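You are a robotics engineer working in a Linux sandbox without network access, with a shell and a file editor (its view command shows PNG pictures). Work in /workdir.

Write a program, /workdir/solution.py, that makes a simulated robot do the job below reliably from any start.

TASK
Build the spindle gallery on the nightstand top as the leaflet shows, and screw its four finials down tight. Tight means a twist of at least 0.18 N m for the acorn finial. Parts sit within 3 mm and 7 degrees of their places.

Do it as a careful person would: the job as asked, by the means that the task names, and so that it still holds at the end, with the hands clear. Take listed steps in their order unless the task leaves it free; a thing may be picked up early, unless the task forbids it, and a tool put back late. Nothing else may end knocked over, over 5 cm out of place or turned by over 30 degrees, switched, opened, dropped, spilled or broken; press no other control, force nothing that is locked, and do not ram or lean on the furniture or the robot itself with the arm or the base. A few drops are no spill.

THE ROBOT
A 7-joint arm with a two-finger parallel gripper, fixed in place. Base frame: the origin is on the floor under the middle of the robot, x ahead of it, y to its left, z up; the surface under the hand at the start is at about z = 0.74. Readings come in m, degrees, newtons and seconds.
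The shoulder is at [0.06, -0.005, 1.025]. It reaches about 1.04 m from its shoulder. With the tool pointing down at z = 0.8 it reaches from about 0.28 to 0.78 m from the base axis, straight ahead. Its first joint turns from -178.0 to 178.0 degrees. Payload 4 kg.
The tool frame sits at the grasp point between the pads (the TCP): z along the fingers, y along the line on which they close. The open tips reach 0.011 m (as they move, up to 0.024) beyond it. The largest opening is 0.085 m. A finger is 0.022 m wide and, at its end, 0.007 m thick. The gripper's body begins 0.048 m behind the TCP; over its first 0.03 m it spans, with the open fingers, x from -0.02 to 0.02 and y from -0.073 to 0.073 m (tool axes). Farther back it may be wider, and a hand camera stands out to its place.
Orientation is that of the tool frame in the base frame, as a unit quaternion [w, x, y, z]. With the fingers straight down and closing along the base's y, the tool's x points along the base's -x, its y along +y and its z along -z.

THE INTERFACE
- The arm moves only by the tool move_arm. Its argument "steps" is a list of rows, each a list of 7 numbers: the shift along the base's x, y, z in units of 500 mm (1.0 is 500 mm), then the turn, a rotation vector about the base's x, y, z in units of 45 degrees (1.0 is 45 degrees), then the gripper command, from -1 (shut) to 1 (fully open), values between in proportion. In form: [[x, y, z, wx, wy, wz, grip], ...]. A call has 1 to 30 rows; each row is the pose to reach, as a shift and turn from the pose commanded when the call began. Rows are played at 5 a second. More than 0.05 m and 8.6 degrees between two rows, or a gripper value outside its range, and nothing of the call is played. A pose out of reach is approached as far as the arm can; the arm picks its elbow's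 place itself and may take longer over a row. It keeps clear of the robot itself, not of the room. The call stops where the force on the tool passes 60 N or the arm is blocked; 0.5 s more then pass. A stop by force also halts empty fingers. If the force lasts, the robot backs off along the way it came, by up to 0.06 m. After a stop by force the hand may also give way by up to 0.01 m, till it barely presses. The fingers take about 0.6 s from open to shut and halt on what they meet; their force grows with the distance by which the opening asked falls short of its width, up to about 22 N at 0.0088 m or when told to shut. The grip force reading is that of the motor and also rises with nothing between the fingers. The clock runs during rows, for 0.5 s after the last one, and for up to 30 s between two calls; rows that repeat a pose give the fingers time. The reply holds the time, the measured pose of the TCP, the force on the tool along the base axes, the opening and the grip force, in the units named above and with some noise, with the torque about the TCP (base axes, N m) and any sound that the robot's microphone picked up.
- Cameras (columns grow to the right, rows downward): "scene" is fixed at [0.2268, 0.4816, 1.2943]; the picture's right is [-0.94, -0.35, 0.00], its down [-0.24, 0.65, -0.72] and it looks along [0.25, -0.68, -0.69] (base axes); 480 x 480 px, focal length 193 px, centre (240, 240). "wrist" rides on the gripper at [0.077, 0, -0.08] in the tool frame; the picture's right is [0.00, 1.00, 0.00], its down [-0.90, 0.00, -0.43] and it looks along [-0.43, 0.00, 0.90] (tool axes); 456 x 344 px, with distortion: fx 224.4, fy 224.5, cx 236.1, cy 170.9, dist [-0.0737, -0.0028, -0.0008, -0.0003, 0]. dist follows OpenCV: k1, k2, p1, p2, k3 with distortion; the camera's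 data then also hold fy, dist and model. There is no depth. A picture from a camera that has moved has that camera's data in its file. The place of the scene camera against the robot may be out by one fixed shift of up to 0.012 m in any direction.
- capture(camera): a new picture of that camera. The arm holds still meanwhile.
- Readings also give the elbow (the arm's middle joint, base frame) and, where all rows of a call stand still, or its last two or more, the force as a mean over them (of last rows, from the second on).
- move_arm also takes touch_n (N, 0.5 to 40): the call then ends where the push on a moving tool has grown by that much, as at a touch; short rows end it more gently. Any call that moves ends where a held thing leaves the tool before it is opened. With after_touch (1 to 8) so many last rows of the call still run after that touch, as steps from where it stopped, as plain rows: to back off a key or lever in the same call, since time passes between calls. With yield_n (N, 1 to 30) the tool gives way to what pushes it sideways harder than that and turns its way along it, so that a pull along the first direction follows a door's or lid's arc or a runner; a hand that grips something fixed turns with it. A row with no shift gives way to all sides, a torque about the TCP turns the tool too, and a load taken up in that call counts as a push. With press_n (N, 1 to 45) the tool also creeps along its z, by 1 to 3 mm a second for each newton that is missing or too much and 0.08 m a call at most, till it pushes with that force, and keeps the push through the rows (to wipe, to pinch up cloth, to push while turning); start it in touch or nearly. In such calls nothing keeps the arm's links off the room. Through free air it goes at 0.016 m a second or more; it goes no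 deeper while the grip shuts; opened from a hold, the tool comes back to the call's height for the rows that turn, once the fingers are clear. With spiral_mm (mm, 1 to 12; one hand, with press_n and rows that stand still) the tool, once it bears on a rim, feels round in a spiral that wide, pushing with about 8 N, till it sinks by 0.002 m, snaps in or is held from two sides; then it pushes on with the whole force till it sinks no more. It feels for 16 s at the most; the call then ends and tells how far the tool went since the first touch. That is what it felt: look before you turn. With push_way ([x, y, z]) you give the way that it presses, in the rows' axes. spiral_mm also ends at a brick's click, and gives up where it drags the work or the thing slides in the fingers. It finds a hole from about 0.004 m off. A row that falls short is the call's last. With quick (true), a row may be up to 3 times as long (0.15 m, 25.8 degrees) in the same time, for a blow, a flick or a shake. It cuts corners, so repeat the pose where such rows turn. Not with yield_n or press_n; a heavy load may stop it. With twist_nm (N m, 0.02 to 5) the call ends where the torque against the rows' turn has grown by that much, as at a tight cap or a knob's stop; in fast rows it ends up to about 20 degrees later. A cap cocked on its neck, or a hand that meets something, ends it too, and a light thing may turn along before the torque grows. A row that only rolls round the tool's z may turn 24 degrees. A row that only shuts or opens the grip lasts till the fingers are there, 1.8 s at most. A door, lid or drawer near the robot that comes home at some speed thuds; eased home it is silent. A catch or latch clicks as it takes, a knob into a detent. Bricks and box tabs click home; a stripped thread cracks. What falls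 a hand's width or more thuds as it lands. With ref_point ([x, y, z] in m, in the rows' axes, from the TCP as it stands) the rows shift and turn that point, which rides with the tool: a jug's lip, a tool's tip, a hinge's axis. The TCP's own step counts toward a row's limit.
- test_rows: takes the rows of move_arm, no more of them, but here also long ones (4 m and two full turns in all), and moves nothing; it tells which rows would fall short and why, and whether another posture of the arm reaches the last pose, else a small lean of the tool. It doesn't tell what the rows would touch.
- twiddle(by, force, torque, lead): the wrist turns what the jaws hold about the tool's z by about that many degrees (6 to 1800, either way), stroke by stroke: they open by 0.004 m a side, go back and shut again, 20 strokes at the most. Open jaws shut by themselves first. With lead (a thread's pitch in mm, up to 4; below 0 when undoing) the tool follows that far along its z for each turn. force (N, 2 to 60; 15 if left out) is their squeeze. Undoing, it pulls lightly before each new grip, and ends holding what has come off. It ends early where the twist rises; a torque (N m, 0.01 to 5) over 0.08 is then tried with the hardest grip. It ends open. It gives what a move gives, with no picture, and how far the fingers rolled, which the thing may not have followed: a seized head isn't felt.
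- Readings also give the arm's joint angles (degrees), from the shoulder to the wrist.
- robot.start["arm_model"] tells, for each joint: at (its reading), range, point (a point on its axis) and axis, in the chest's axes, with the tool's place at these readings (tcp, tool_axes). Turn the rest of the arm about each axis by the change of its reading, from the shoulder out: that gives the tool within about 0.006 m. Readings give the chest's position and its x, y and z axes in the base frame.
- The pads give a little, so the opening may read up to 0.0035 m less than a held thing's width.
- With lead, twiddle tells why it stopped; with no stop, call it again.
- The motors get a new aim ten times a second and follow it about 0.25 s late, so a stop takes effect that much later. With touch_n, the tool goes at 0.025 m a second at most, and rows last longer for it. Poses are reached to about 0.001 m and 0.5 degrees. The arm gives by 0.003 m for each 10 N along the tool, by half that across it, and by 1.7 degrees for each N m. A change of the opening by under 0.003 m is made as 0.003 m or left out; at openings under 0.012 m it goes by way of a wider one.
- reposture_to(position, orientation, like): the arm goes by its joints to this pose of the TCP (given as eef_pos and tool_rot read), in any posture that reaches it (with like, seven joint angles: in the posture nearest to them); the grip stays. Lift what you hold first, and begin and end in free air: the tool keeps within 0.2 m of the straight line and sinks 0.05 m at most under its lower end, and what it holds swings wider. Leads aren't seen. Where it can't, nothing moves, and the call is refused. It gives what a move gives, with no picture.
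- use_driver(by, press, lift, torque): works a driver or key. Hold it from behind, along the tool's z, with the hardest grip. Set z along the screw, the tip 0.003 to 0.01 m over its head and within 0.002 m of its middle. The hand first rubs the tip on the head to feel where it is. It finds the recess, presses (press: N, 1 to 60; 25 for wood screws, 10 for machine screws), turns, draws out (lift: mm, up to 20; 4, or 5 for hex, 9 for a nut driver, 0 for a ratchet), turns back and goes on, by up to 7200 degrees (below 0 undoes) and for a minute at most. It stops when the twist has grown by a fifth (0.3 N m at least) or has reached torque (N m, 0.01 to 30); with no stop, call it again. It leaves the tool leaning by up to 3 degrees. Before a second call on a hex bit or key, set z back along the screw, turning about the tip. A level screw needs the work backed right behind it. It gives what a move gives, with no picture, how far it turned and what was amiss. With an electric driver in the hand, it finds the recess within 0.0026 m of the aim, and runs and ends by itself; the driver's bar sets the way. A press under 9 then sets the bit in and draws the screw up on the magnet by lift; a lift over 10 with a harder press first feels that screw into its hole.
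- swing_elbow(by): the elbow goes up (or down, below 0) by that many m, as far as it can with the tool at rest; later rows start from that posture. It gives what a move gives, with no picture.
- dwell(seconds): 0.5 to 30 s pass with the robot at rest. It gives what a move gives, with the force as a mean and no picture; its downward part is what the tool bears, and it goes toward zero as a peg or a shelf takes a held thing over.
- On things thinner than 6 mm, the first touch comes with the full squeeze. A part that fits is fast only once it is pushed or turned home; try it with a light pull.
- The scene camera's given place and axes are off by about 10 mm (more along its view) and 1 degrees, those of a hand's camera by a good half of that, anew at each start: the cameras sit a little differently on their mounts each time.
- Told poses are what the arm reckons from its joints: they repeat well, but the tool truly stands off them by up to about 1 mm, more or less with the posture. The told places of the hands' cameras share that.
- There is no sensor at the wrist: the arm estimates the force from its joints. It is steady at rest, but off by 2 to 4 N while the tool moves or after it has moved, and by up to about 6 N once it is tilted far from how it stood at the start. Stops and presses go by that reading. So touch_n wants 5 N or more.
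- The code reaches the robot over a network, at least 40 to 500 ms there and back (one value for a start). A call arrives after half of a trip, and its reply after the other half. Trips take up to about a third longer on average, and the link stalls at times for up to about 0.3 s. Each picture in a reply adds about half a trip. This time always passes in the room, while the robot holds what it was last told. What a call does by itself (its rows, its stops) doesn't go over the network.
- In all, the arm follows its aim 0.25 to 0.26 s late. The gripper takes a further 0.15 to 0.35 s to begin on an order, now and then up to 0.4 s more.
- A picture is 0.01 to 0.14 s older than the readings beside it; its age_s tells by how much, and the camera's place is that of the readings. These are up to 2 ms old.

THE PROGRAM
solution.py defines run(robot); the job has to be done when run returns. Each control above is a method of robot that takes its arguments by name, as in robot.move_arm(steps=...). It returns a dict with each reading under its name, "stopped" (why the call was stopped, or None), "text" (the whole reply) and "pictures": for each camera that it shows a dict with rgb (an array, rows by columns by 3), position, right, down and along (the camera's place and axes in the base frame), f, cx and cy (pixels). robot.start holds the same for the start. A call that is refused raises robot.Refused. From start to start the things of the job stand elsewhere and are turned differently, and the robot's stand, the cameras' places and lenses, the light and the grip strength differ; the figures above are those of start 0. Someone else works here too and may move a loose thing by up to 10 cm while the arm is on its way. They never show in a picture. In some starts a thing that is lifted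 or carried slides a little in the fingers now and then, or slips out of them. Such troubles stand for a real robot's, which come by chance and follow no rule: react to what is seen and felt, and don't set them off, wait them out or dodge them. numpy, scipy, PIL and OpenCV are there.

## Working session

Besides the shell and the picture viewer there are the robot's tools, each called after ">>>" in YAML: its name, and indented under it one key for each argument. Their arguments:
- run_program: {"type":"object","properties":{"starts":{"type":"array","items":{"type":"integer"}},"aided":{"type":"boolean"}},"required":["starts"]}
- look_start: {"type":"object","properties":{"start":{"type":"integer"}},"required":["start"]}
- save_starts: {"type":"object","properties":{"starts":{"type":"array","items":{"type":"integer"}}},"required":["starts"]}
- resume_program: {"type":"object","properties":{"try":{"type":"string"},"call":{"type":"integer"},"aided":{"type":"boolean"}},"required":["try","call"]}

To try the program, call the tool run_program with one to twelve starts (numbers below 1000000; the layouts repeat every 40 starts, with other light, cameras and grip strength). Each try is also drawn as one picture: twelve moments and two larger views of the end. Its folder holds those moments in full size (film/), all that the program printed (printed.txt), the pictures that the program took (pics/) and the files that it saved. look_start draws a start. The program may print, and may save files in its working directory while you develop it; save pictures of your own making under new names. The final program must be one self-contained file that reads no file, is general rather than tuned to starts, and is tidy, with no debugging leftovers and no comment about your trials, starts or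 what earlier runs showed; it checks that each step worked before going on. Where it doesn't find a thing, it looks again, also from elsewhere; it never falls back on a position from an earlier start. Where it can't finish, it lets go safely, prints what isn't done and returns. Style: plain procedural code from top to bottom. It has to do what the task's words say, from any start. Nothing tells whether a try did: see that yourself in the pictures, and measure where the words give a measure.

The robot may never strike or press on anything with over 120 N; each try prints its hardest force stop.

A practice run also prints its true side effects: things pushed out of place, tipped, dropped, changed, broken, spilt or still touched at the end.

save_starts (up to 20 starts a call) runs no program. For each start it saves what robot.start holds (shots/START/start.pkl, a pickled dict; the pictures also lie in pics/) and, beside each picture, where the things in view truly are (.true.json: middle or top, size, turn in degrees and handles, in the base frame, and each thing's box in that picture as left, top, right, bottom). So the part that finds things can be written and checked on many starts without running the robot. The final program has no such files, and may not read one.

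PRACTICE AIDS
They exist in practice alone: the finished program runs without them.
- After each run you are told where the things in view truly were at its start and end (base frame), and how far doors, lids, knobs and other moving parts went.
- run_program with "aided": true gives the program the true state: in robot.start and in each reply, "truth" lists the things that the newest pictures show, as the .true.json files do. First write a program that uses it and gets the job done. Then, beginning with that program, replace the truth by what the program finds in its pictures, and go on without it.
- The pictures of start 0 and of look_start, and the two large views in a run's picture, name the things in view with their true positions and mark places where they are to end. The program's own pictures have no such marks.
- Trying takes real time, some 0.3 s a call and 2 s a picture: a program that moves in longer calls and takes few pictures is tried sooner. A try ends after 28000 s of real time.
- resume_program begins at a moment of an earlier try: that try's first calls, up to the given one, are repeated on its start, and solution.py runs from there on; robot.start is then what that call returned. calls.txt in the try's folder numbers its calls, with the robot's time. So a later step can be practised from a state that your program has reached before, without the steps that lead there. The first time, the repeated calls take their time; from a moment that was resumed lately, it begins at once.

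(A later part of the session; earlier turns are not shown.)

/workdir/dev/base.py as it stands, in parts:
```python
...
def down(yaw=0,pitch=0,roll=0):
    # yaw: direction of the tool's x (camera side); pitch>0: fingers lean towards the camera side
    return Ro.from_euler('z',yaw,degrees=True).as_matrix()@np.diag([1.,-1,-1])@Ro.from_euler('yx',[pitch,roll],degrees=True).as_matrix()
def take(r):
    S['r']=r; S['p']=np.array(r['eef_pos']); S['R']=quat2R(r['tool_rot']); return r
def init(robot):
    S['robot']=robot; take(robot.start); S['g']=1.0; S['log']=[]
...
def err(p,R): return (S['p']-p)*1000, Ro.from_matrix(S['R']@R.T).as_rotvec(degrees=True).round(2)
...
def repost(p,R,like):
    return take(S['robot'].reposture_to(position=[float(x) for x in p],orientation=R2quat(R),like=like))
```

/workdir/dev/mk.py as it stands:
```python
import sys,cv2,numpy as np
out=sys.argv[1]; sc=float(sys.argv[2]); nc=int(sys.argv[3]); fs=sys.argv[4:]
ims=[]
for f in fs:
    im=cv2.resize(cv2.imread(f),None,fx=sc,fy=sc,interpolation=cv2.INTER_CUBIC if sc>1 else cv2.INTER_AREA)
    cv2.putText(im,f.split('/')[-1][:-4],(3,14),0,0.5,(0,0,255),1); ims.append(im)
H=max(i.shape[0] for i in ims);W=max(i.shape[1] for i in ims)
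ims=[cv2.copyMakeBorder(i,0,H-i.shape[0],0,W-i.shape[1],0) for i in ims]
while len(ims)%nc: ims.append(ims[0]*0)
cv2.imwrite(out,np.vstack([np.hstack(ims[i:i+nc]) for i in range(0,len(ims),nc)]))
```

```bash
cd /workdir; cat runs/*5_start0/printed.txt | cut -c1-260
```

```text
clock: 8.4
eef_pos: [0.4498, 0.0996, 1.0005]
tool_rot: [0.002, 1.0, -0.001, 0.0]
wrist_force: [0.1, 0.9, -0.8]
moment: [-0.2, 0.03, 0.01]
opening: 0.0852
grip_force: 0.1
joint angles: [22.4, 15.3, 10.4, 97.4, -2.8, 67.5, -11.4]
elbow: [0.166, 0.0379, 1.43]
chest position: [0.0001, -0.0001, 1.0249]
chest axes: [[1.0, 0.0, 0.0], [0.0, 1.0, 0.0], [0.0, 0.0, 1.0]]
t=10.0 p=[0.4587, 0.1092, 0.9123] q=[-0.003, 0.977, -0.001, 0.215] F=[-0.6, 0.3, 1.6] M=[-0.09, 0.01, 0.03] o=0.0852 g=0.2 j=[35.1, 12.3, 15.9, 128.6, 16.5, 16.7, -35.1] st=None
(array([ 0.5733,  0.2   , -0.6854]), array([ 0.36,  0.18, -0.04]))
    (array([-0.7267,  0.1   ,  0.5146]), array([-0.14,  0.04,  0.09]))
    (array([ 0.4733,  0.3   , -1.0854]), array([-0.22,  0.04, -0.05]))
t=13.7 p=[0.5265, 0.1091, 0.9134] q=[-0.002, 1.0, 0.002, 0.001] F=[0.1, -0.7, -0.4] M=[-0.09, 0.14, 0.08] o=0.0852 g=0.2 j=[15.4, 30.1, 3.8, 91.8, -2.5, 58.1, -10.6] st=None
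(array([-0.3 ,  0.1 ,  0.62]), array([ 0.23, -0.11,  0.23]))
    (array([-0.5 , -0.5 ,  0.22]), array([ 0.23, -0.11, -0.23]))
    (array([ 0.7 ,  0.2 , -0.58]), array([-0.34,  0.11,  0.11]))
t=18.9 p=[0.4915, 0.1347, 0.895] q=[-0.001, 0.707, 0.708, 0.002] F=[-0.2, 1.3, -0.1] M=[-0.14, 0.02, 0.23] o=0.0852 g=0.0 j=[3.7, 30.2, -19.8, 98.1, 12.1, 53.6, 61.9] st=None
(array([-0.5 , -0.5 ,  0.28]), array([ 0.24, -0.08,  0.08]))
    (array([0.4 , 0.7 , 0.28]), array([0.08, 0.41, 0.16]))
    (array([-0.3 , -0.1 ,  0.08]), array([-0.32, -0.32,  0.08]))
t=22.6 p=[0.4923, 0.0749, 0.893] q=[-0.155, 0.691, 0.689, 0.154] F=[-0.8, 1.9, -0.1] M=[-0.32, -0.11, -0.04] o=0.0852 g=0.1 j=[-31.1, 34.9, -34.9, 102.9, -8.2, 48.3, 96.4] st=None
(array([ 0.3   , -0.0649,  0.017 ]), array([ 0.24,  0.11, -0.14]))
    (array([ 0.3   ,  0.0351, -0.183 ]), array([-0.17,  0.21, -0.2 ]))
    (array([-0.3   , -0.2649, -0.083 ]), array([-0.07, -0.31,  0.26]))
t=26.9 p=[0.491, 0.1102, 0.8975] q=[-0.084, 0.342, 0.936, 0.027] F=[0.3, 0.1, -0.9] M=[0.0, -0.01, -0.01] o=0.0852 g=0.0 j=[-14.3, 37.6, -37.9, 92.1, 15.3, 63.3, 113.6] st=None
(array([ 0.5787, -0.1246,  0.3075]), array([-0.23,  0.34, -0.11]))
    (array([-0.9213,  0.4754, -0.1925]), array([-0.07, -0.19, -0.3 ]))
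    (array([ 0.8787, -0.0246, -0.3925]), array([ 0.48, -0.17,  0.29]))
t=32.2 p=[0.4931, 0.1103, 0.8983] q=[-0.035, 0.921, 0.38, 0.08] F=[-0.6, -0.5, 0.5] M=[0.08, -0.12, -0.03] o=0.0852 g=0.0 j=[0.7, 24.1, -12.7, 107.8, -0.6, 40.3, 33.3] st=None
(array([-0.3572, -0.1572,  1.1075]), array([ 0.16,  0.14, -0.14]))
    (array([-0.1572,  0.1428, -0.1925]), array([ 0.15,  0.13, -0.03]))
    (array([-0.0572,  0.1428, -0.1925]), array([ 0.15,  0.13, -0.03]))
t=38.4 p=[0.4926, 0.0827, 0.8941] q=[-0.001, -0.707, 0.707, 0.002] F=[-2.6, -1.4, 0.9] M=[0.15, -0.45, -0.01] o=0.0852 g=0.0 j=[28.8, 28.7, 26.4, 101.4, -15.6, 53.7, -85.8] st=None
(array([ 0.6 , -0.1 , -0.62]), array([ 0.08,  0.24, -0.  ]))
    (array([-0.8 ,  0.4 ,  0.68]), array([0.08, 0.24, 0.16]))
    (array([ 0.3 , -0.2 , -0.22]), array([-0.32,  0.16,  0.16]))
t=42.1 p=[0.4915, 0.1428, 0.8931] q=[-0.15, -0.689, 0.692, -0.155] F=[-2.6, 1.1, 0.2] M=[-0.13, -0.36, 0.33] o=0.0852 g=0.0 j=[53.6, 40.7, 35.5, 89.7, 0.7, 65.4, -113.8] st=None
(array([-0.5   , -0.2351,  0.117 ]), array([ 0.09, -0.45, -0.15]))
    (array([ 0.7   ,  0.1649, -0.183 ]), array([-0.16,  0.07,  0.32]))
    (array([-0.2   , -0.1351, -0.083 ]), array([ 0.01,  0.11, -0.27]))
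t=46.1 p=[0.491, 0.1074, 0.8972] q=[-0.079, -0.382, 0.92, -0.035] F=[-1.0, 1.4, 0.2] M=[-0.29, -0.01, 0.09] o=0.0852 g=0.0 j=[42.4, 37.3, 41.1, 91.9, -18.6, 67.4, -132.5] st=None
(array([ 0.4572, -0.1428,  0.0075]), array([-0.1 , -0.23,  0.12]))
    (array([-0.6428,  0.4572,  0.3075]), array([-0.11, -0.23,  0.01]))
    (array([-0.4428, -0.5428,  0.3075]), array([ 0.43, -0.01,  0.07]))
t=51.3 p=[0.4943, 0.1073, 0.8972] q=[0.036, 0.92, -0.381, 0.082] F=[-1.7, 0.3, -1.3] M=[-0.06, -0.31, -0.03] o=0.0852 g=0.0 j=[34.2, 26.1, 19.6, 104.9, 0.8, 45.6, -62.3] st=None
(array([ 0.8428, -0.2428,  0.0075]), array([-0.35, -0.04, -0.01]))
    (array([-0.2572,  0.8572, -0.1925]), array([-0.29,  0.06, -0.12]))
    (array([ 0.3428, -0.4428,  0.2075]), array([ 0.51, -0.4 , -0.15]))
t=55.3 p=[0.5604, 0.1, 0.8397] q=[0.0, 1.0, 0.001, 0.001] F=[-0.2, -0.3, 0.4] M=[-0.12, -0.11, 0.17] o=0.0852 g=0.0 j=[11.5, 39.5, 0.5, 90.1, -0.4, 50.4, -10.7] st=None
(array([-0.  ,  0.  , -0.84]), array([ 0.  , -0.11,  0.11]))
    (array([-0.5 , -0.4 ,  0.36]), array([-0.11, -0.11,  0.11]))
    (array([-0.5 , -0.5 ,  0.36]), array([-0.11, -0.11,  0.11]))
t=59.0 p=[0.5259, 0.1004, 0.8328] q=[-0.002, 0.977, 0.0, 0.213] F=[1.0, 1.7, 0.5] M=[-0.15, 0.11, 0.0] o=0.0852 g=0.0 j=[25.2, 29.2, 12.1, 123.4, 5.8, 4.2, -21.5] st=None
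(array([ 0.4204,  0.4   , -0.1757]), array([0.22, 0.4 , 0.05]))
    (array([ 0.7204,  0.1   , -0.2757]), array([-0.14, -0.18,  0.09]))
    (array([-0.4796, -0.2   , -0.4757]), array([-0.14, -0.18,  0.09]))
t=64.2 p=[0.5002, 0.2394, 0.8593] q=[0.003, 0.709, 0.705, -0.001] F=[-0.4, 0.4, -1.5] M=[-0.16, -0.16, 0.07] o=0.0852 g=0.1 j=[11.3, 40.5, -28.5, 90.1, 22.6, 55.2, 42.5] st=None
(array([0.2, 0.4, 0.7]), array([-0.32, -0.16, -0.32]))
    (array([-0.6,  0.1, -0.4]), array([0.  , 0.32, 0.  ]))
    (array([ 0.6, -0.7,  0.6]), array([ 0.08, -0.08, -0.16]))
t=71.5 p=[0.5001, -0.0286, 0.8582] q=[-0.001, -0.706, 0.708, 0.002] F=[-0.2, 1.3, 1.6] M=[-0.28, 0.13, 0.12] o=0.0852 g=0.0 j=[9.8, 31.6, 20.0, 103.6, -14.2, 47.6, -72.9] st=None
(array([ 0.1,  0.4, -0.4]), array([ 0.08,  0.24, -0.16]))
    (array([ 0.2,  0.4, -0.5]), array([ 0.24, -0.24,  0.16]))
    (array([-0.7, -0.6,  0.5]), array([-0.16, -0.  ,  0.16]))
0.0003 (array([ 0. ,  0. , -0.3]), array([-0.11, -0.11,  0.  ])) [-0.2, 0.7, -0.9]
0.0003 (array([ 0.7,  0.6, -0.1]), array([-0.11, -0.11,  0.  ])) [-0.5, 0.4, -0.4]
0.0005 (array([ 0.7,  0.6, -0.1]), array([-0.11, -0.11,  0.  ])) [-0.5, 0.3, -0.3]
0.001 (array([ 1.9,  0.7, -0.1]), array([-0.11, -0.11,  0.  ])) [-0.4, 0.4, -0.1]
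-0.0003 (array([ 1.9,  0.7, -0.1]), array([-0.11, -0.11,  0.  ])) [-0.4, 0.3, -0.1]
-0.0003 (array([1.9, 0.7, 0. ]), array([-0.11, -0.11,  0.  ])) [-0.3, 0.3, -0.1]
-0.0005 (array([1. , 0.4, 0. ]), array([-0.11, -0.11,  0.  ])) [-0.1, 0.6, 0.2]
-0.001 (array([-0.1,  0.1, -0.1]), array([-0.11, -0.11,  0.  ])) [-0.4, 0.5, 0.4]
0 (array([-0.1,  0.1, -0.1]), array([-0.11, -0.11,  0.  ])) [-0.4, 0.5, 0.4]
0 (array([-0.1,  0.1, -0.1]), array([-0.11, -0.11,  0.  ])) [-0.4, 0.5, 0.4]
0 (array([-0.1,  0.1, -0.1]), array([-0.11, -0.11,  0.  ])) [-0.4, 0.5, 0.4]
1 t=88.1 p=[0.4505, 0.0999, 0.95] q=[0.001, 1.0, 0.0, 0.001] F=[-0.5, 0.5, 0.4] M=[-0.18, -0.14, 0.11] o=0.0852 g=0.0 j=[12.5, 18.7, -2.4, 102.7, 1.1, 58.5, -15.3] st=None
0.5 t=90.3 p=[0.4504, 0.1002, 0.95] q=[0.001, 1.0, 0.0, 0.001] F=[-0.5, 0.7, 0.5] M=[-0.14, -0.15, 0.12] o=0.0639 g=0.1 j=[12.5, 18.7, -2.4, 102.7, 1.1, 58.5, -15.3] st=None
0 t=92.5 p=[0.4504, 0.1002, 0.95] q=[0.001, 1.0, 0.0, 0.001] F=[-0.5, 0.6, 0.4] M=[-0.12, -0.16, 0.13] o=0.042 g=0.2 j=[12.5, 18.7, -2.4, 102.7, 1.1, 58.5, -15.3] st=None
-0.3 t=94.8 p=[0.4504, 0.1002, 0.95] q=[0.001, 1.0, 0.0, 0.001] F=[-0.5, 0.6, 0.5] M=[-0.12, -0.16, 0.12] o=0.03 g=0.0 j=[12.5, 18.7, -2.4, 102.7, 1.1, 58.5, -15.3] st=None
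-0.5 t=96.8 p=[0.4504, 0.1002, 0.95] q=[0.001, 1.0, 0.0, 0.001] F=[-0.6, 0.6, 0.4] M=[-0.13, -0.19, 0.11] o=0.0213 g=0.1 j=[12.5, 18.7, -2.4, 102.7, 1.1, 58.5, -15.3] st=None
-0.7 t=99.0 p=[0.4504, 0.1002, 0.95] q=[0.001, 1.0, 0.0, 0.001] F=[-0.5, 0.7, 0.4] M=[-0.14, -0.19, 0.13] o=0.0132 g=0.2 j=[12.5, 18.7, -2.4, 102.7, 1.1, 58.5, -15.3] st=None
-1 t=101.2 p=[0.4504, 0.1002, 0.9501] q=[0.001, 1.0, 0.0, 0.001] F=[-0.5, 0.6, 0.4] M=[-0.11, -0.15, 0.13] o=0.0 g=17.1 j=[12.5, 18.7, -2.4, 102.7, 1.1, 58.5, -15.3] st=None
27.486593008041382
```

```bash
cd /workdir; cat dev/base.py > solution.py; cat >> solution.py <<'E'
def run(robot):
    init(robot); t0=time.time()
    r=repost([0.55,0.1,0.95],down(0),[12,20,0,90,0,70,0])
    p=np.array([0.55,0.1,0.95]);R=down(0)
    def mv(d,n=1,hold=0,**kw):
        nonlocal p
        d=np.array(d)/1000
        rows=[[*map(float,d*(i+1)/n/0.5),0,0,0,1] for i in range(n)]; rows+=[rows[-1]]*hold
        r=take(robot.move_arm(steps=rows,**kw)); p=p+d
        e=err(p,R); print(d*1000,e[0].round(1),e[1],r['joint angles'],r['wrist_force'])
    print('z-1')
    for i in range(12): mv([0,0,-1])
    print('z-.3')
    for i in range(12): mv([0,0,-.3])
    print('y.2')
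    for i in range(14): mv([0,.2,0])
    print('x.2')
    for i in range(14): mv([.2,0,0])
    print('rep')
    for i in range(5): mv([0,0,10]); mv([0,0,-10])
    print('rep slow hold')
    for i in range(4): mv([0,0,10],10,5); mv([0,0,-10],10,5)
    print('touch')
    for i in range(4): mv([0,0,10],3,touch_n=10); mv([0,0,-10],3,touch_n=10)
    print('dwell')
    for i in range(2):
        r=take(robot.dwell(seconds=2)); print(err(p,R))
E
```

```text
(no output)
```

>>> run_program:
  starts: [0]

```text
start 0: the program ran to its end; ended at 110 s after 81 calls; force stops 0; side effects: none; picture: runs/006_start0/film.png
truly, at the start (base frame, m): nightstand top middle [0.492, 0.109, 0.787], turned -94.0 degrees; corner post middle [0.529, -0.34, 0.765], turned 30.0 degrees; corner post middle [0.313, -0.436, 0.765], turned -121.0 degrees; corner post middle [0.277, -0.248, 0.765], turned 37.0 degrees; corner post middle [0.319, -0.071, 0.765], turned 179.0 degrees; turned spindle middle [0.345, 0.42, 0.783], turned -90.0 degrees; turned spindle middle [0.345, 0.375, 0.783], turned -90.0 degrees; turned spindle middle [0.345, 0.33, 0.783], turned -90.0 degrees; turned spindle middle [0.39, 0.42, 0.783], turned -90.0 degrees; turned spindle middle [0.39, 0.375, 0.783], turned -90.0 degrees; turned spindle middle [0.39, 0.33, 0.783], turned -90.0 degrees; turned spindle middle [0.435, 0.42, 0.783], turned -90.0 degrees; turned spindle middle [0.435, 0.375, 0.783], turned -90.0 degrees; turned spindle middle [0.435, 0.33, 0.783], turned -90.0 degrees; long rail middle [0.33, 0.109, 0.748], turned -77.0 degrees; short rail middle [0.433, -0.094, 0.748], turned -2.0 degrees
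truly, at the end (base frame, m): nightstand top middle [0.492, 0.109, 0.787], turned -94.0 degrees; corner post middle [0.529, -0.34, 0.765], turned 30.0 degrees; corner post middle [0.313, -0.436, 0.765], turned -121.0 degrees; corner post middle [0.277, -0.248, 0.765], turned 37.0 degrees; corner post middle [0.319, -0.071, 0.765], turned 179.0 degrees; turned spindle middle [0.345, 0.42, 0.783], turned -90.0 degrees; turned spindle middle [0.345, 0.375, 0.783], turned -90.0 degrees; turned spindle middle [0.345, 0.33, 0.783], turned -90.0 degrees; turned spindle middle [0.39, 0.42, 0.783], turned -90.0 degrees; turned spindle middle [0.39, 0.375, 0.783], turned -90.0 degrees; turned spindle middle [0.39, 0.33, 0.783], turned -90.0 degrees; turned spindle middle [0.435, 0.42, 0.783], turned -90.0 degrees; turned spindle middle [0.435, 0.375, 0.783], turned -90.0 degrees; turned spindle middle [0.435, 0.33, 0.783], turned -90.0 degrees; long rail middle [0.33, 0.109, 0.748], turned -77.0 degrees; short rail middle [0.433, -0.094, 0.748], turned -2.0 degrees
-0.1 -0.4 -0.1] [-0.34  0.11 -0.11] [14.1, 31.8, 3.8, 84.4, -2.0, 64.1, -10.1] [-1.9, -0.2, 0.7]
[ 0.  0. 10.] [-0.6 -0.4  0.4] [-0.34  0.   -0.11] [14.1, 31.1, 3.8, 83.6, -1.9, 65.6, -10.2] [-0.9, -0.7, -1.0]
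[  0.   0. -10.] [ 0.  -0.4  0.2] [-0.34  0.11 -0.11] [14.1, 31.7, 3.8, 84.4, -1.9, 64.1, -10.2] [-1.3, 0.2, 0.0]
[ 0.  0. 10.] [-0.5 -0.4  0.4] [-0.34  0.   -0.11] [14.1, 31.1, 3.8, 83.5, -1.9, 65.6, -10.2] [-0.3, -0.7, -2.1]
[  0.   0. -10.] [ 0.  -0.3 -0. ] [-0.34  0.11 -0.11] [14.1, 31.8, 3.7, 84.4, -1.9, 64.0, -10.2] [-0.4, 0.7, -0.7]
rep slow hold
[ 0.  0. 10.] [-0.2 -0.4  0.2] [-0.34  0.11 -0.11] [14.1, 31.1, 3.8, 83.5, -1.9, 65.6, -10.2] [-0.9, 1.3, -2.3]
[  0.   0. -10.] [ 0.1 -0.2 -0. ] [-0.34  0.11 -0.11] [14.1, 31.8, 3.7, 84.4, -1.9, 64.0, -10.2] [-0.9, 1.2, -1.1]
[ 0.  0. 10.] [-0.1 -0.  -0.3] [-0.34  0.11 -0.11] [14.1, 31.2, 3.7, 83.5, -1.9, 65.5, -10.2] [-0.3, 1.3, -1.9]
[  0.   0. -10.] [ 0.1 -0.   0.1] [-0.34  0.11 -0.11] [14.1, 31.8, 3.7, 84.4, -1.9, 64.0, -10.2] [-0.2, 0.8, 0.5]
[ 0.  0. 10.] [-0.1 -0.  -0.3] [-0.34  0.11 -0.11] [14.1, 31.2, 3.7, 83.5, -1.8, 65.5, -10.3] [-0.4, 0.1, -0.7]
[  0.   0. -10.] [ 0.2 -0.  -0. ] [-0.34  0.11 -0.11] [14.0, 31.8, 3.7, 84.4, -1.9, 64.0, -10.2] [-1.1, 0.3, 1.4]
[ 0.  0. 10.] [ 0.1 -0.  -0.1] [-0.34  0.11 -0.11] [14.1, 31.2, 3.7, 83.5, -1.8, 65.5, -10.3] [-2.1, 0.4, 0.0]
[  0.   0. -10.] [ 0.3 -0.  -0.1] [-0.34  0.11 -0.11] [14.0, 31.8, 3.6, 84.4, -1.9, 64.0, -10.2] [-0.7, 1.2, 1.5]
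touch
[ 0.  0. 10.] [ 0.  -0.  -0.1] [-0.34  0.11 -0.11] [14.1, 31.1, 3.7, 83.5, -1.8, 65.6, -10.3] [-1.2, 0.5, -1.4]
[  0.   0. -10.] [ 0.1 -0.2 -0.1] [-0.34  0.11 -0.11] [14.0, 31.8, 3.6, 84.4, -1.9, 64.1, -10.3] [-0.7, 0.3, 0.7]
[ 0.  0. 10.] [-0.5 -0.1  0.5] [-0.34  0.   -0.11] [14.0, 31.1, 3.6, 83.5, -1.8, 65.6, -10.3] [0.4, 1.2, -1.3]
[  0.   0. -10.] [-0.1 -0.2 -0.4] [-0.34  0.11 -0.11] [14.0, 31.8, 3.6, 84.4, -1.8, 64.0, -10.3] [0.1, 0.9, 1.2]
[ 0.  0. 10.] [-0.5 -0.1  0.6] [-0.34  0.   -0.11] [14.0, 31.1, 3.6, 83.5, -1.8, 65.6, -10.3] [0.2, 1.3, -0.3]
[  0.   0. -10.] [ 0.  -0.2 -0.2] [-0.34  0.11 -0.11] [14.0, 31.8, 3.6, 84.4, -1.8, 64.1, -10.3] [-0.4, 0.2, 1.8]
[ 0.  0. 10.] [ 0.  -0.3  0.2] [-0.34  0.   -0.11] [14.0, 31.1, 3.6, 83.5, -1.8, 65.5, -10.3] [-0.5, -0.5, 0.7]
[  0.   0. -10.] [ 0.1 -0.2 -0. ] [-0.34  0.11 -0.11] [14.0, 31.8, 3.5, 84.4, -1.8, 64.1, -10.3] [-1.4, -0.2, 1.6]
dwell
(array([ 0.1, -0.2,  0.1]), array([-0.34,  0.11, -0.11]))
(array([ 0.1, -0.2,  0.1]), array([-0.34,  0.11, -0.11]))
```

```bash
cd /workdir; cat runs/006_start0/printed.txt | cut -c1-160 | head -64
```

```text
z-1
[ 0.  0. -1.] [-0.5  0.1 -0.1] [-0.34  0.11 -0.11] [14.0, 30.4, 4.0, 83.8, -1.9, 65.9, -10.0] [-0.9, 0.7, -0.2]
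[ 0.  0. -1.] [-0.5  0.2 -0.2] [-0.34  0.11 -0.11] [14.0, 30.5, 3.9, 84.0, -1.9, 65.7, -10.0] [-1.0, 0.9, 0.1]
[ 0.  0. -1.] [-0.4  0.3  0.8] [-0.34  0.11 -0.11] [14.0, 30.5, 3.9, 84.0, -1.9, 65.7, -10.0] [-0.9, 0.9, 0.2]
[ 0.  0. -1.] [-0.4  0.3  0.3] [-0.34  0.11 -0.11] [14.0, 30.6, 3.9, 84.1, -1.9, 65.6, -10.0] [-0.9, 1.1, -0.1]
[ 0.  0. -1.] [-0.4  0.4 -0.1] [-0.34  0.11 -0.11] [14.0, 30.7, 3.9, 84.2, -1.9, 65.3, -9.9] [-0.7, 1.0, -0.2]
[ 0.  0. -1.] [-0.3  0.2  0.1] [-0.34  0.11 -0.11] [14.0, 30.8, 3.9, 84.3, -1.9, 65.2, -9.9] [-0.7, 0.8, -0.3]
[ 0.  0. -1.] [ 0.   0.2 -0.1] [-0.34  0.11 -0.11] [14.0, 30.8, 3.9, 84.4, -1.9, 65.0, -9.9] [-0.9, 0.6, -0.3]
[ 0.  0. -1.] [-0.4  0.1 -0.3] [-0.34  0.11 -0.11] [14.0, 30.9, 3.9, 84.5, -2.0, 64.8, -9.9] [-0.7, 0.6, -0.4]
[ 0.  0. -1.] [-0.2  0.4 -0.4] [-0.34  0.   -0.11] [14.0, 30.9, 3.9, 84.6, -2.0, 64.6, -9.9] [-1.0, 0.6, -0.1]
[ 0.  0. -1.] [-0.1  0.4  0.2] [-0.23  0.   -0.11] [14.0, 30.9, 3.9, 84.7, -2.0, 64.5, -9.9] [-1.2, 0.7, -0.3]
[ 0.  0. -1.] [-0.3  0.   0.6] [-0.34  0.11 -0.11] [14.0, 31.0, 3.9, 84.7, -2.0, 64.5, -9.9] [-0.9, 1.0, -0.3]
[ 0.  0. -1.] [0.  0.4 0.4] [-0.34  0.11 -0.11] [14.0, 31.1, 3.9, 84.8, -2.0, 64.3, -9.9] [-0.9, 1.0, -0.1]
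z-.3
[ 0.   0.  -0.3] [-0.2  0.3 -0.4] [-0.34  0.11 -0.11] [14.0, 31.2, 3.9, 84.9, -2.0, 64.1, -9.9] [-1.0, 0.9, 0.1]
[ 0.   0.  -0.3] [-0.1  0.3 -0.1] [-0.34  0.11 -0.11] [14.0, 31.2, 3.9, 84.9, -2.0, 64.1, -9.9] [-0.9, 0.8, 0.1]
[ 0.   0.  -0.3] [-0.1  0.3  0.2] [-0.34  0.11 -0.11] [14.0, 31.1, 3.9, 84.9, -2.0, 64.1, -9.9] [-0.9, 0.9, 0.2]
[ 0.   0.  -0.3] [-0.1  0.3  0.5] [-0.34  0.11 -0.11] [14.0, 31.2, 3.9, 84.9, -2.0, 64.1, -9.9] [-0.9, 0.9, 0.2]
[ 0.   0.  -0.3] [ 0.   0.5 -0.2] [-0.34  0.11 -0.11] [14.0, 31.2, 3.9, 85.0, -2.0, 64.0, -9.9] [-1.1, 1.2, 0.3]
[ 0.   0.  -0.3] [0.1 0.5 0.1] [-0.34  0.11 -0.11] [14.0, 31.2, 3.9, 85.0, -2.0, 64.0, -9.9] [-1.1, 1.2, 0.3]
[ 0.   0.  -0.3] [0.1 0.5 0.4] [-0.34  0.11 -0.11] [14.0, 31.2, 3.9, 85.0, -2.0, 64.0, -9.9] [-1.1, 1.2, 0.3]
[ 0.   0.  -0.3] [-0.4  0.2 -0.2] [-0.34  0.11 -0.11] [14.0, 31.3, 3.9, 85.1, -2.0, 63.8, -9.9] [-0.7, 0.9, 0.5]
[ 0.   0.  -0.3] [-0.3  0.2  0.1] [-0.34  0.11 -0.11] [14.0, 31.3, 3.9, 85.1, -2.0, 63.8, -9.9] [-0.7, 0.9, 0.5]
[ 0.   0.  -0.3] [-0.3  0.2  0.5] [-0.34  0.11 -0.11] [14.0, 31.3, 3.9, 85.1, -2.0, 63.8, -9.9] [-0.7, 0.9, 0.5]
[ 0.   0.  -0.3] [-0.3  0.3 -0.2] [-0.34  0.11 -0.11] [14.0, 31.3, 3.9, 85.2, -2.0, 63.7, -9.9] [-0.7, 1.0, 0.4]
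[ 0.   0.  -0.3] [-0.3  0.3 -0. ] [-0.34  0.11 -0.11] [14.0, 31.3, 3.9, 85.2, -2.0, 63.7, -9.9] [-0.6, 1.1, 0.4]
y.2
[0.  0.2 0. ] [-0.3  0.1  0.1] [-0.34  0.11 -0.11] [14.0, 31.3, 3.9, 85.2, -2.0, 63.7, -9.9] [-0.6, 1.1, 0.4]
[0.  0.2 0. ] [-0.3 -0.1  0.1] [-0.34  0.11 -0.11] [14.0, 31.3, 3.9, 85.2, -2.0, 63.7, -9.9] [-0.7, 1.0, 0.4]
[0.  0.2 0. ] [-0.3 -0.3  0.1] [-0.34  0.11 -0.11] [14.0, 31.3, 3.9, 85.2, -2.0, 63.7, -9.9] [-0.6, 1.1, 0.5]
[0.  0.2 0. ] [-0.3 -0.5  0.1] [-0.34  0.11 -0.11] [14.0, 31.3, 3.9, 85.2, -2.0, 63.7, -9.9] [-0.6, 1.1, 0.4]
[0.  0.2 0. ] [-0.4  0.4 -0. ] [-0.34  0.11 -0.11] [14.1, 31.3, 3.9, 85.2, -2.0, 63.7, -10.0] [-0.5, 0.9, 0.6]
[0.  0.2 0. ] [-0.4 -0.   0.1] [-0.34  0.11 -0.11] [14.1, 31.3, 3.9, 85.2, -2.0, 63.7, -10.0] [-0.4, 0.8, 0.6]
[0.  0.2 0. ] [-0.4 -0.2  0.1] [-0.34  0.11 -0.11] [14.1, 31.3, 3.9, 85.2, -2.0, 63.7, -10.0] [-0.5, 0.8, 0.6]
[0.  0.2 0. ] [-0.4 -0.4  0.1] [-0.34  0.11 -0.11] [14.1, 31.3, 3.9, 85.2, -2.0, 63.7, -10.0] [-0.4, 0.9, 0.6]
[0.  0.2 0. ] [ 0.5 -0.  -0.1] [-0.34  0.11 -0.11] [14.1, 31.4, 3.9, 85.0, -2.0, 63.8, -10.1] [-1.5, 0.7, 0.6]
[0.  0.2 0. ] [ 0.5 -0.2 -0.1] [-0.34  0.11 -0.11] [14.1, 31.4, 3.9, 85.0, -2.0, 63.8, -10.1] [-1.6, 0.8, 0.7]
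[0.  0.2 0. ] [ 0.   0.6 -0. ] [-0.34  0.11 -0.11] [14.2, 31.4, 3.9, 85.0, -2.0, 63.8, -10.2] [-1.2, 0.7, 1.1]
[0.  0.2 0. ] [0.  0.2 0.1] [-0.34  0.11 -0.11] [14.2, 31.4, 3.9, 85.0, -2.0, 63.8, -10.2] [-1.3, 0.6, 1.2]
[0.  0.2 0. ] [ 0. -0. -0.] [-0.34  0.11 -0.11] [14.2, 31.4, 3.9, 85.0, -2.0, 63.8, -10.2] [-1.3, 0.6, 1.1]
[0.  0.2 0. ] [ 0.  -0.1 -0. ] [-0.34  0.11 -0.11] [14.2, 31.4, 3.9, 85.0, -2.0, 63.8, -10.2] [-1.3, 0.6, 1.1]
x.2
[0.2 0.  0. ] [-0.2 -0.1 -0. ] [-0.34  0.11 -0.11] [14.2, 31.4, 3.9, 85.0, -2.0, 63.8, -10.2] [-1.3, 0.6, 1.2]
[0.2 0.  0. ] [-0.4 -0.2 -0. ] [-0.34  0.11 -0.11] [14.2, 31.4, 3.9, 85.0, -2.0, 63.8, -10.2] [-1.3, 0.6, 1.2]
[0.2 0.  0. ] [-0.6 -0.2 -0. ] [-0.34  0.11 -0.11] [14.2, 31.4, 3.9, 85.0, -2.0, 63.8, -10.2] [-1.3, 0.7, 1.2]
[0.2 0.  0. ] [ 0.3  0.1 -0. ] [-0.34  0.11 -0.11] [14.2, 31.5, 3.9, 84.8, -2.0, 63.9, -10.2] [-1.7, 0.7, 1.5]
[0.2 0.  0. ] [0.1 0.1 0.1] [-0.34  0.11 -0.11] [14.2, 31.5, 3.9, 84.8, -2.0, 63.9, -10.2] [-1.7, 0.6, 1.4]
[0.2 0.  0. ] [-0.1  0.1  0.1] [-0.34  0.11 -0.11] [14.2, 31.5, 3.9, 84.8, -2.0, 63.9, -10.2] [-1.7, 0.7, 1.4]
[0.2 0.  0. ] [-0.3  0.1  0.1] [-0.34  0.11 -0.11] [14.2, 31.5, 3.9, 84.8, -2.0, 63.9, -10.2] [-1.7, 0.7, 1.4]
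[0.2 0.  0. ] [-0.5  0.1  0.1] [-0.34  0.11 -0.11] [14.2, 31.5, 3.9, 84.8, -2.0, 63.9, -10.2] [-1.8, 0.6, 1.5]
[0.2 0.  0. ] [ 0.1  0.4 -0.1] [-0.34  0.11 -0.11] [14.3, 31.7, 3.9, 84.6, -2.0, 64.0, -10.2] [-1.8, 0.6, 0.8]
[0.2 0.  0. ] [-0.1  0.4 -0. ] [-0.34  0.11 -0.11] [14.3, 31.7, 3.9, 84.6, -2.0, 64.0, -10.2] [-1.8, 0.5, 0.9]
[0.2 0.  0. ] [-0.3  0.4 -0. ] [-0.34  0.11 -0.11] [14.3, 31.7, 3.9, 84.6, -2.0, 64.0, -10.2] [-1.7, 0.6, 0.8]
[0.2 0.  0. ] [-0.5  0.4 -0. ] [-0.34  0.11 -0.11] [14.3, 31.7, 3.9, 84.6, -2.0, 64.0, -10.2] [-1.8, 0.6, 0.8]
[0.2 0.  0. ] [-0.7  0.4 -0. ] [-0.34  0.11 -0.11] [14.3, 31.7, 3.9, 84.6, -2.0, 64.0, -10.2] [-1.7, 0.6, 0.8]
[0.2 0.  0. ] [ 0.6 -0.3 -0.1] [-0.34  0.11 -0.11] [14.1, 31.8, 3.9, 84.3, -2.0, 64.1, -10.1] [-1.8, 0.9, 1.3]
rep
[ 0.  0. 10.] [ 0.3 -0.1  0.2] [-0.34  0.   -0.11] [14.2, 31.1, 3.9, 83.4, -1.9, 65.6, -10.2] [-1.8, 0.7, -0.5]
[  0.   0. -10.] [-0.1 -0.3 -0.1] [-0.34  0.11 -0.11] [14.1, 31.7, 3.8, 84.5, -2.0, 64.0, -10.1] [-1.2, 0.8, -0.4]
[ 0.  0. 10.] [-0.2 -0.3  0.1] [-0.34  0.   -0.11] [14.1, 31.1, 3.9, 83.6, -1.9, 65.5, -10.2] [-0.6, -1.5, -1.8]
[  0.   0. -10.] [ 0.1 -0.4 -0.2] [-0.34  0.11 -0.11] [14.1, 31.8, 3.8, 84.4, -2.0, 64.1, -10.1] [-0.6, -0.7, -0.1]
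[ 0.  0. 10.] [-0.1 -0.1  0.4] [-0.34  0.   -0.11] [14.1, 31.1, 3.8, 83.5, -1.9, 65.5, -10.2] [-2.2, -1.0, -2.1]
[  0.   0. -10.] [-0.1 -0.4 -0.1] [-0.34  0.11 -0.11] [14.1, 31.8, 3.8, 84.4, -2.0, 64.1, -10.1] [-1.9, -0.2, 0.7]
[ 0.  0. 10.] [-0.6 -0.4  0.4] [-0.34  0.   -0.11] [14.1, 31.1, 3.8, 83.6, -1.9, 65.6, -10.2] [-0.9, -0.7, -1.0]
```

```bash
cd /workdir; python3 dev/mk.py dev/o.png 0.8 5 $(ls runs/005_start0/pics/*wrist.png | tail -n +2 | head -14) $(ls runs/005_start0/pics/*wrist.png | tail -6); python3 - <<'E'
import pickle,numpy as np,cv2
from scipy.spatial.transform import Rotation as Ro
np.set_printoptions(precision=4,suppress=True,linewidth=200)
L=pickle.load(open('runs/005_start0/log.pkl','rb'))
for n,c,r,t in L[:21:2]:
    q=r['tool_rot'];R=Ro.from_quat([q[1],q[2],q[3],q[0]]).as_matrix()
    print(n,R.T@(c['position']-r['eef_pos']),R.T@c['along'],R.T@c['right'],c['age_s'],c['position'])
a=L[10][1]['rgb'][:,:,::-1]; b=L[19][1]['rgb'][:,:,::-1]
cv2.imwrite('dev/o2.png',np.vstack([cv2.resize(a[130:230,120:350],None,fx=6,fy=6,interpolation=cv2.INTER_NEAREST),cv2.resize(b[200:300,120:350],None,fx=6,fy=6,interpolation=cv2.INTER_NEAREST)]))
E
```

```text
cal [ 0.0771 -0.0006 -0.0808] [-0.4296 -0.0013  0.9031] [0.0011 1.     0.002 ] 0.032 [0.4944 0.1103 1.0177]
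cal [ 0.0775 -0.0002 -0.0803] [-0.4295 -0.0015  0.9031] [-0.0007  1.      0.0013] 0.029 [0.4909 0.2131 0.9747]
cal [ 0.0776  0.0002 -0.0803] [-0.4289 -0.0027  0.9034] [-0.0019  1.      0.002 ] 0.042 [0.4431 0.1496 0.9895]
cal [ 0.0763  0.0003 -0.0802] [-0.4304 -0.0016  0.9026] [-0.0001  1.      0.0015] 0.049 [0.4924 0.0068 0.9751]
cal [ 0.077   0.0007 -0.0805] [-0.4306 -0.0003  0.9026] [-0.0009  0.9999 -0.0002] 0.041 [0.4459 0.063  0.9898]
cal [ 0.0771 -0.001  -0.0804] [-0.4311 -0.0007  0.9023] [0.0003 1.     0.0009] 0.035 [0.6368 0.1008 0.9215]
cal [ 0.0776 -0.0008 -0.0805] [-0.4298  0.0011  0.9029] [ 0.0014  1.     -0.0006] 0.055 [0.4999 0.3158 0.9398]
grip [ 0.0766 -0.0004 -0.0805] [-0.4308 -0.0002  0.9023] [-0.0008  1.     -0.0002] 0.051 [0.5269 0.1005 1.0307]
grip [ 0.0766 -0.0004 -0.0805] [-0.4308 -0.0001  0.9024] [-0.0008  1.     -0.0002] 0.045 [0.5268 0.1008 1.0307]
grip [ 0.0766 -0.0004 -0.0805] [-0.4308 -0.0002  0.9024] [-0.0008  1.     -0.0002] 0.03 [0.5268 0.1008 1.0307]
grip [ 0.0766 -0.0004 -0.0804] [-0.4308 -0.0001  0.9024] [-0.0008  1.     -0.0002] 0.037 [0.5268 0.1008 1.0307]
```

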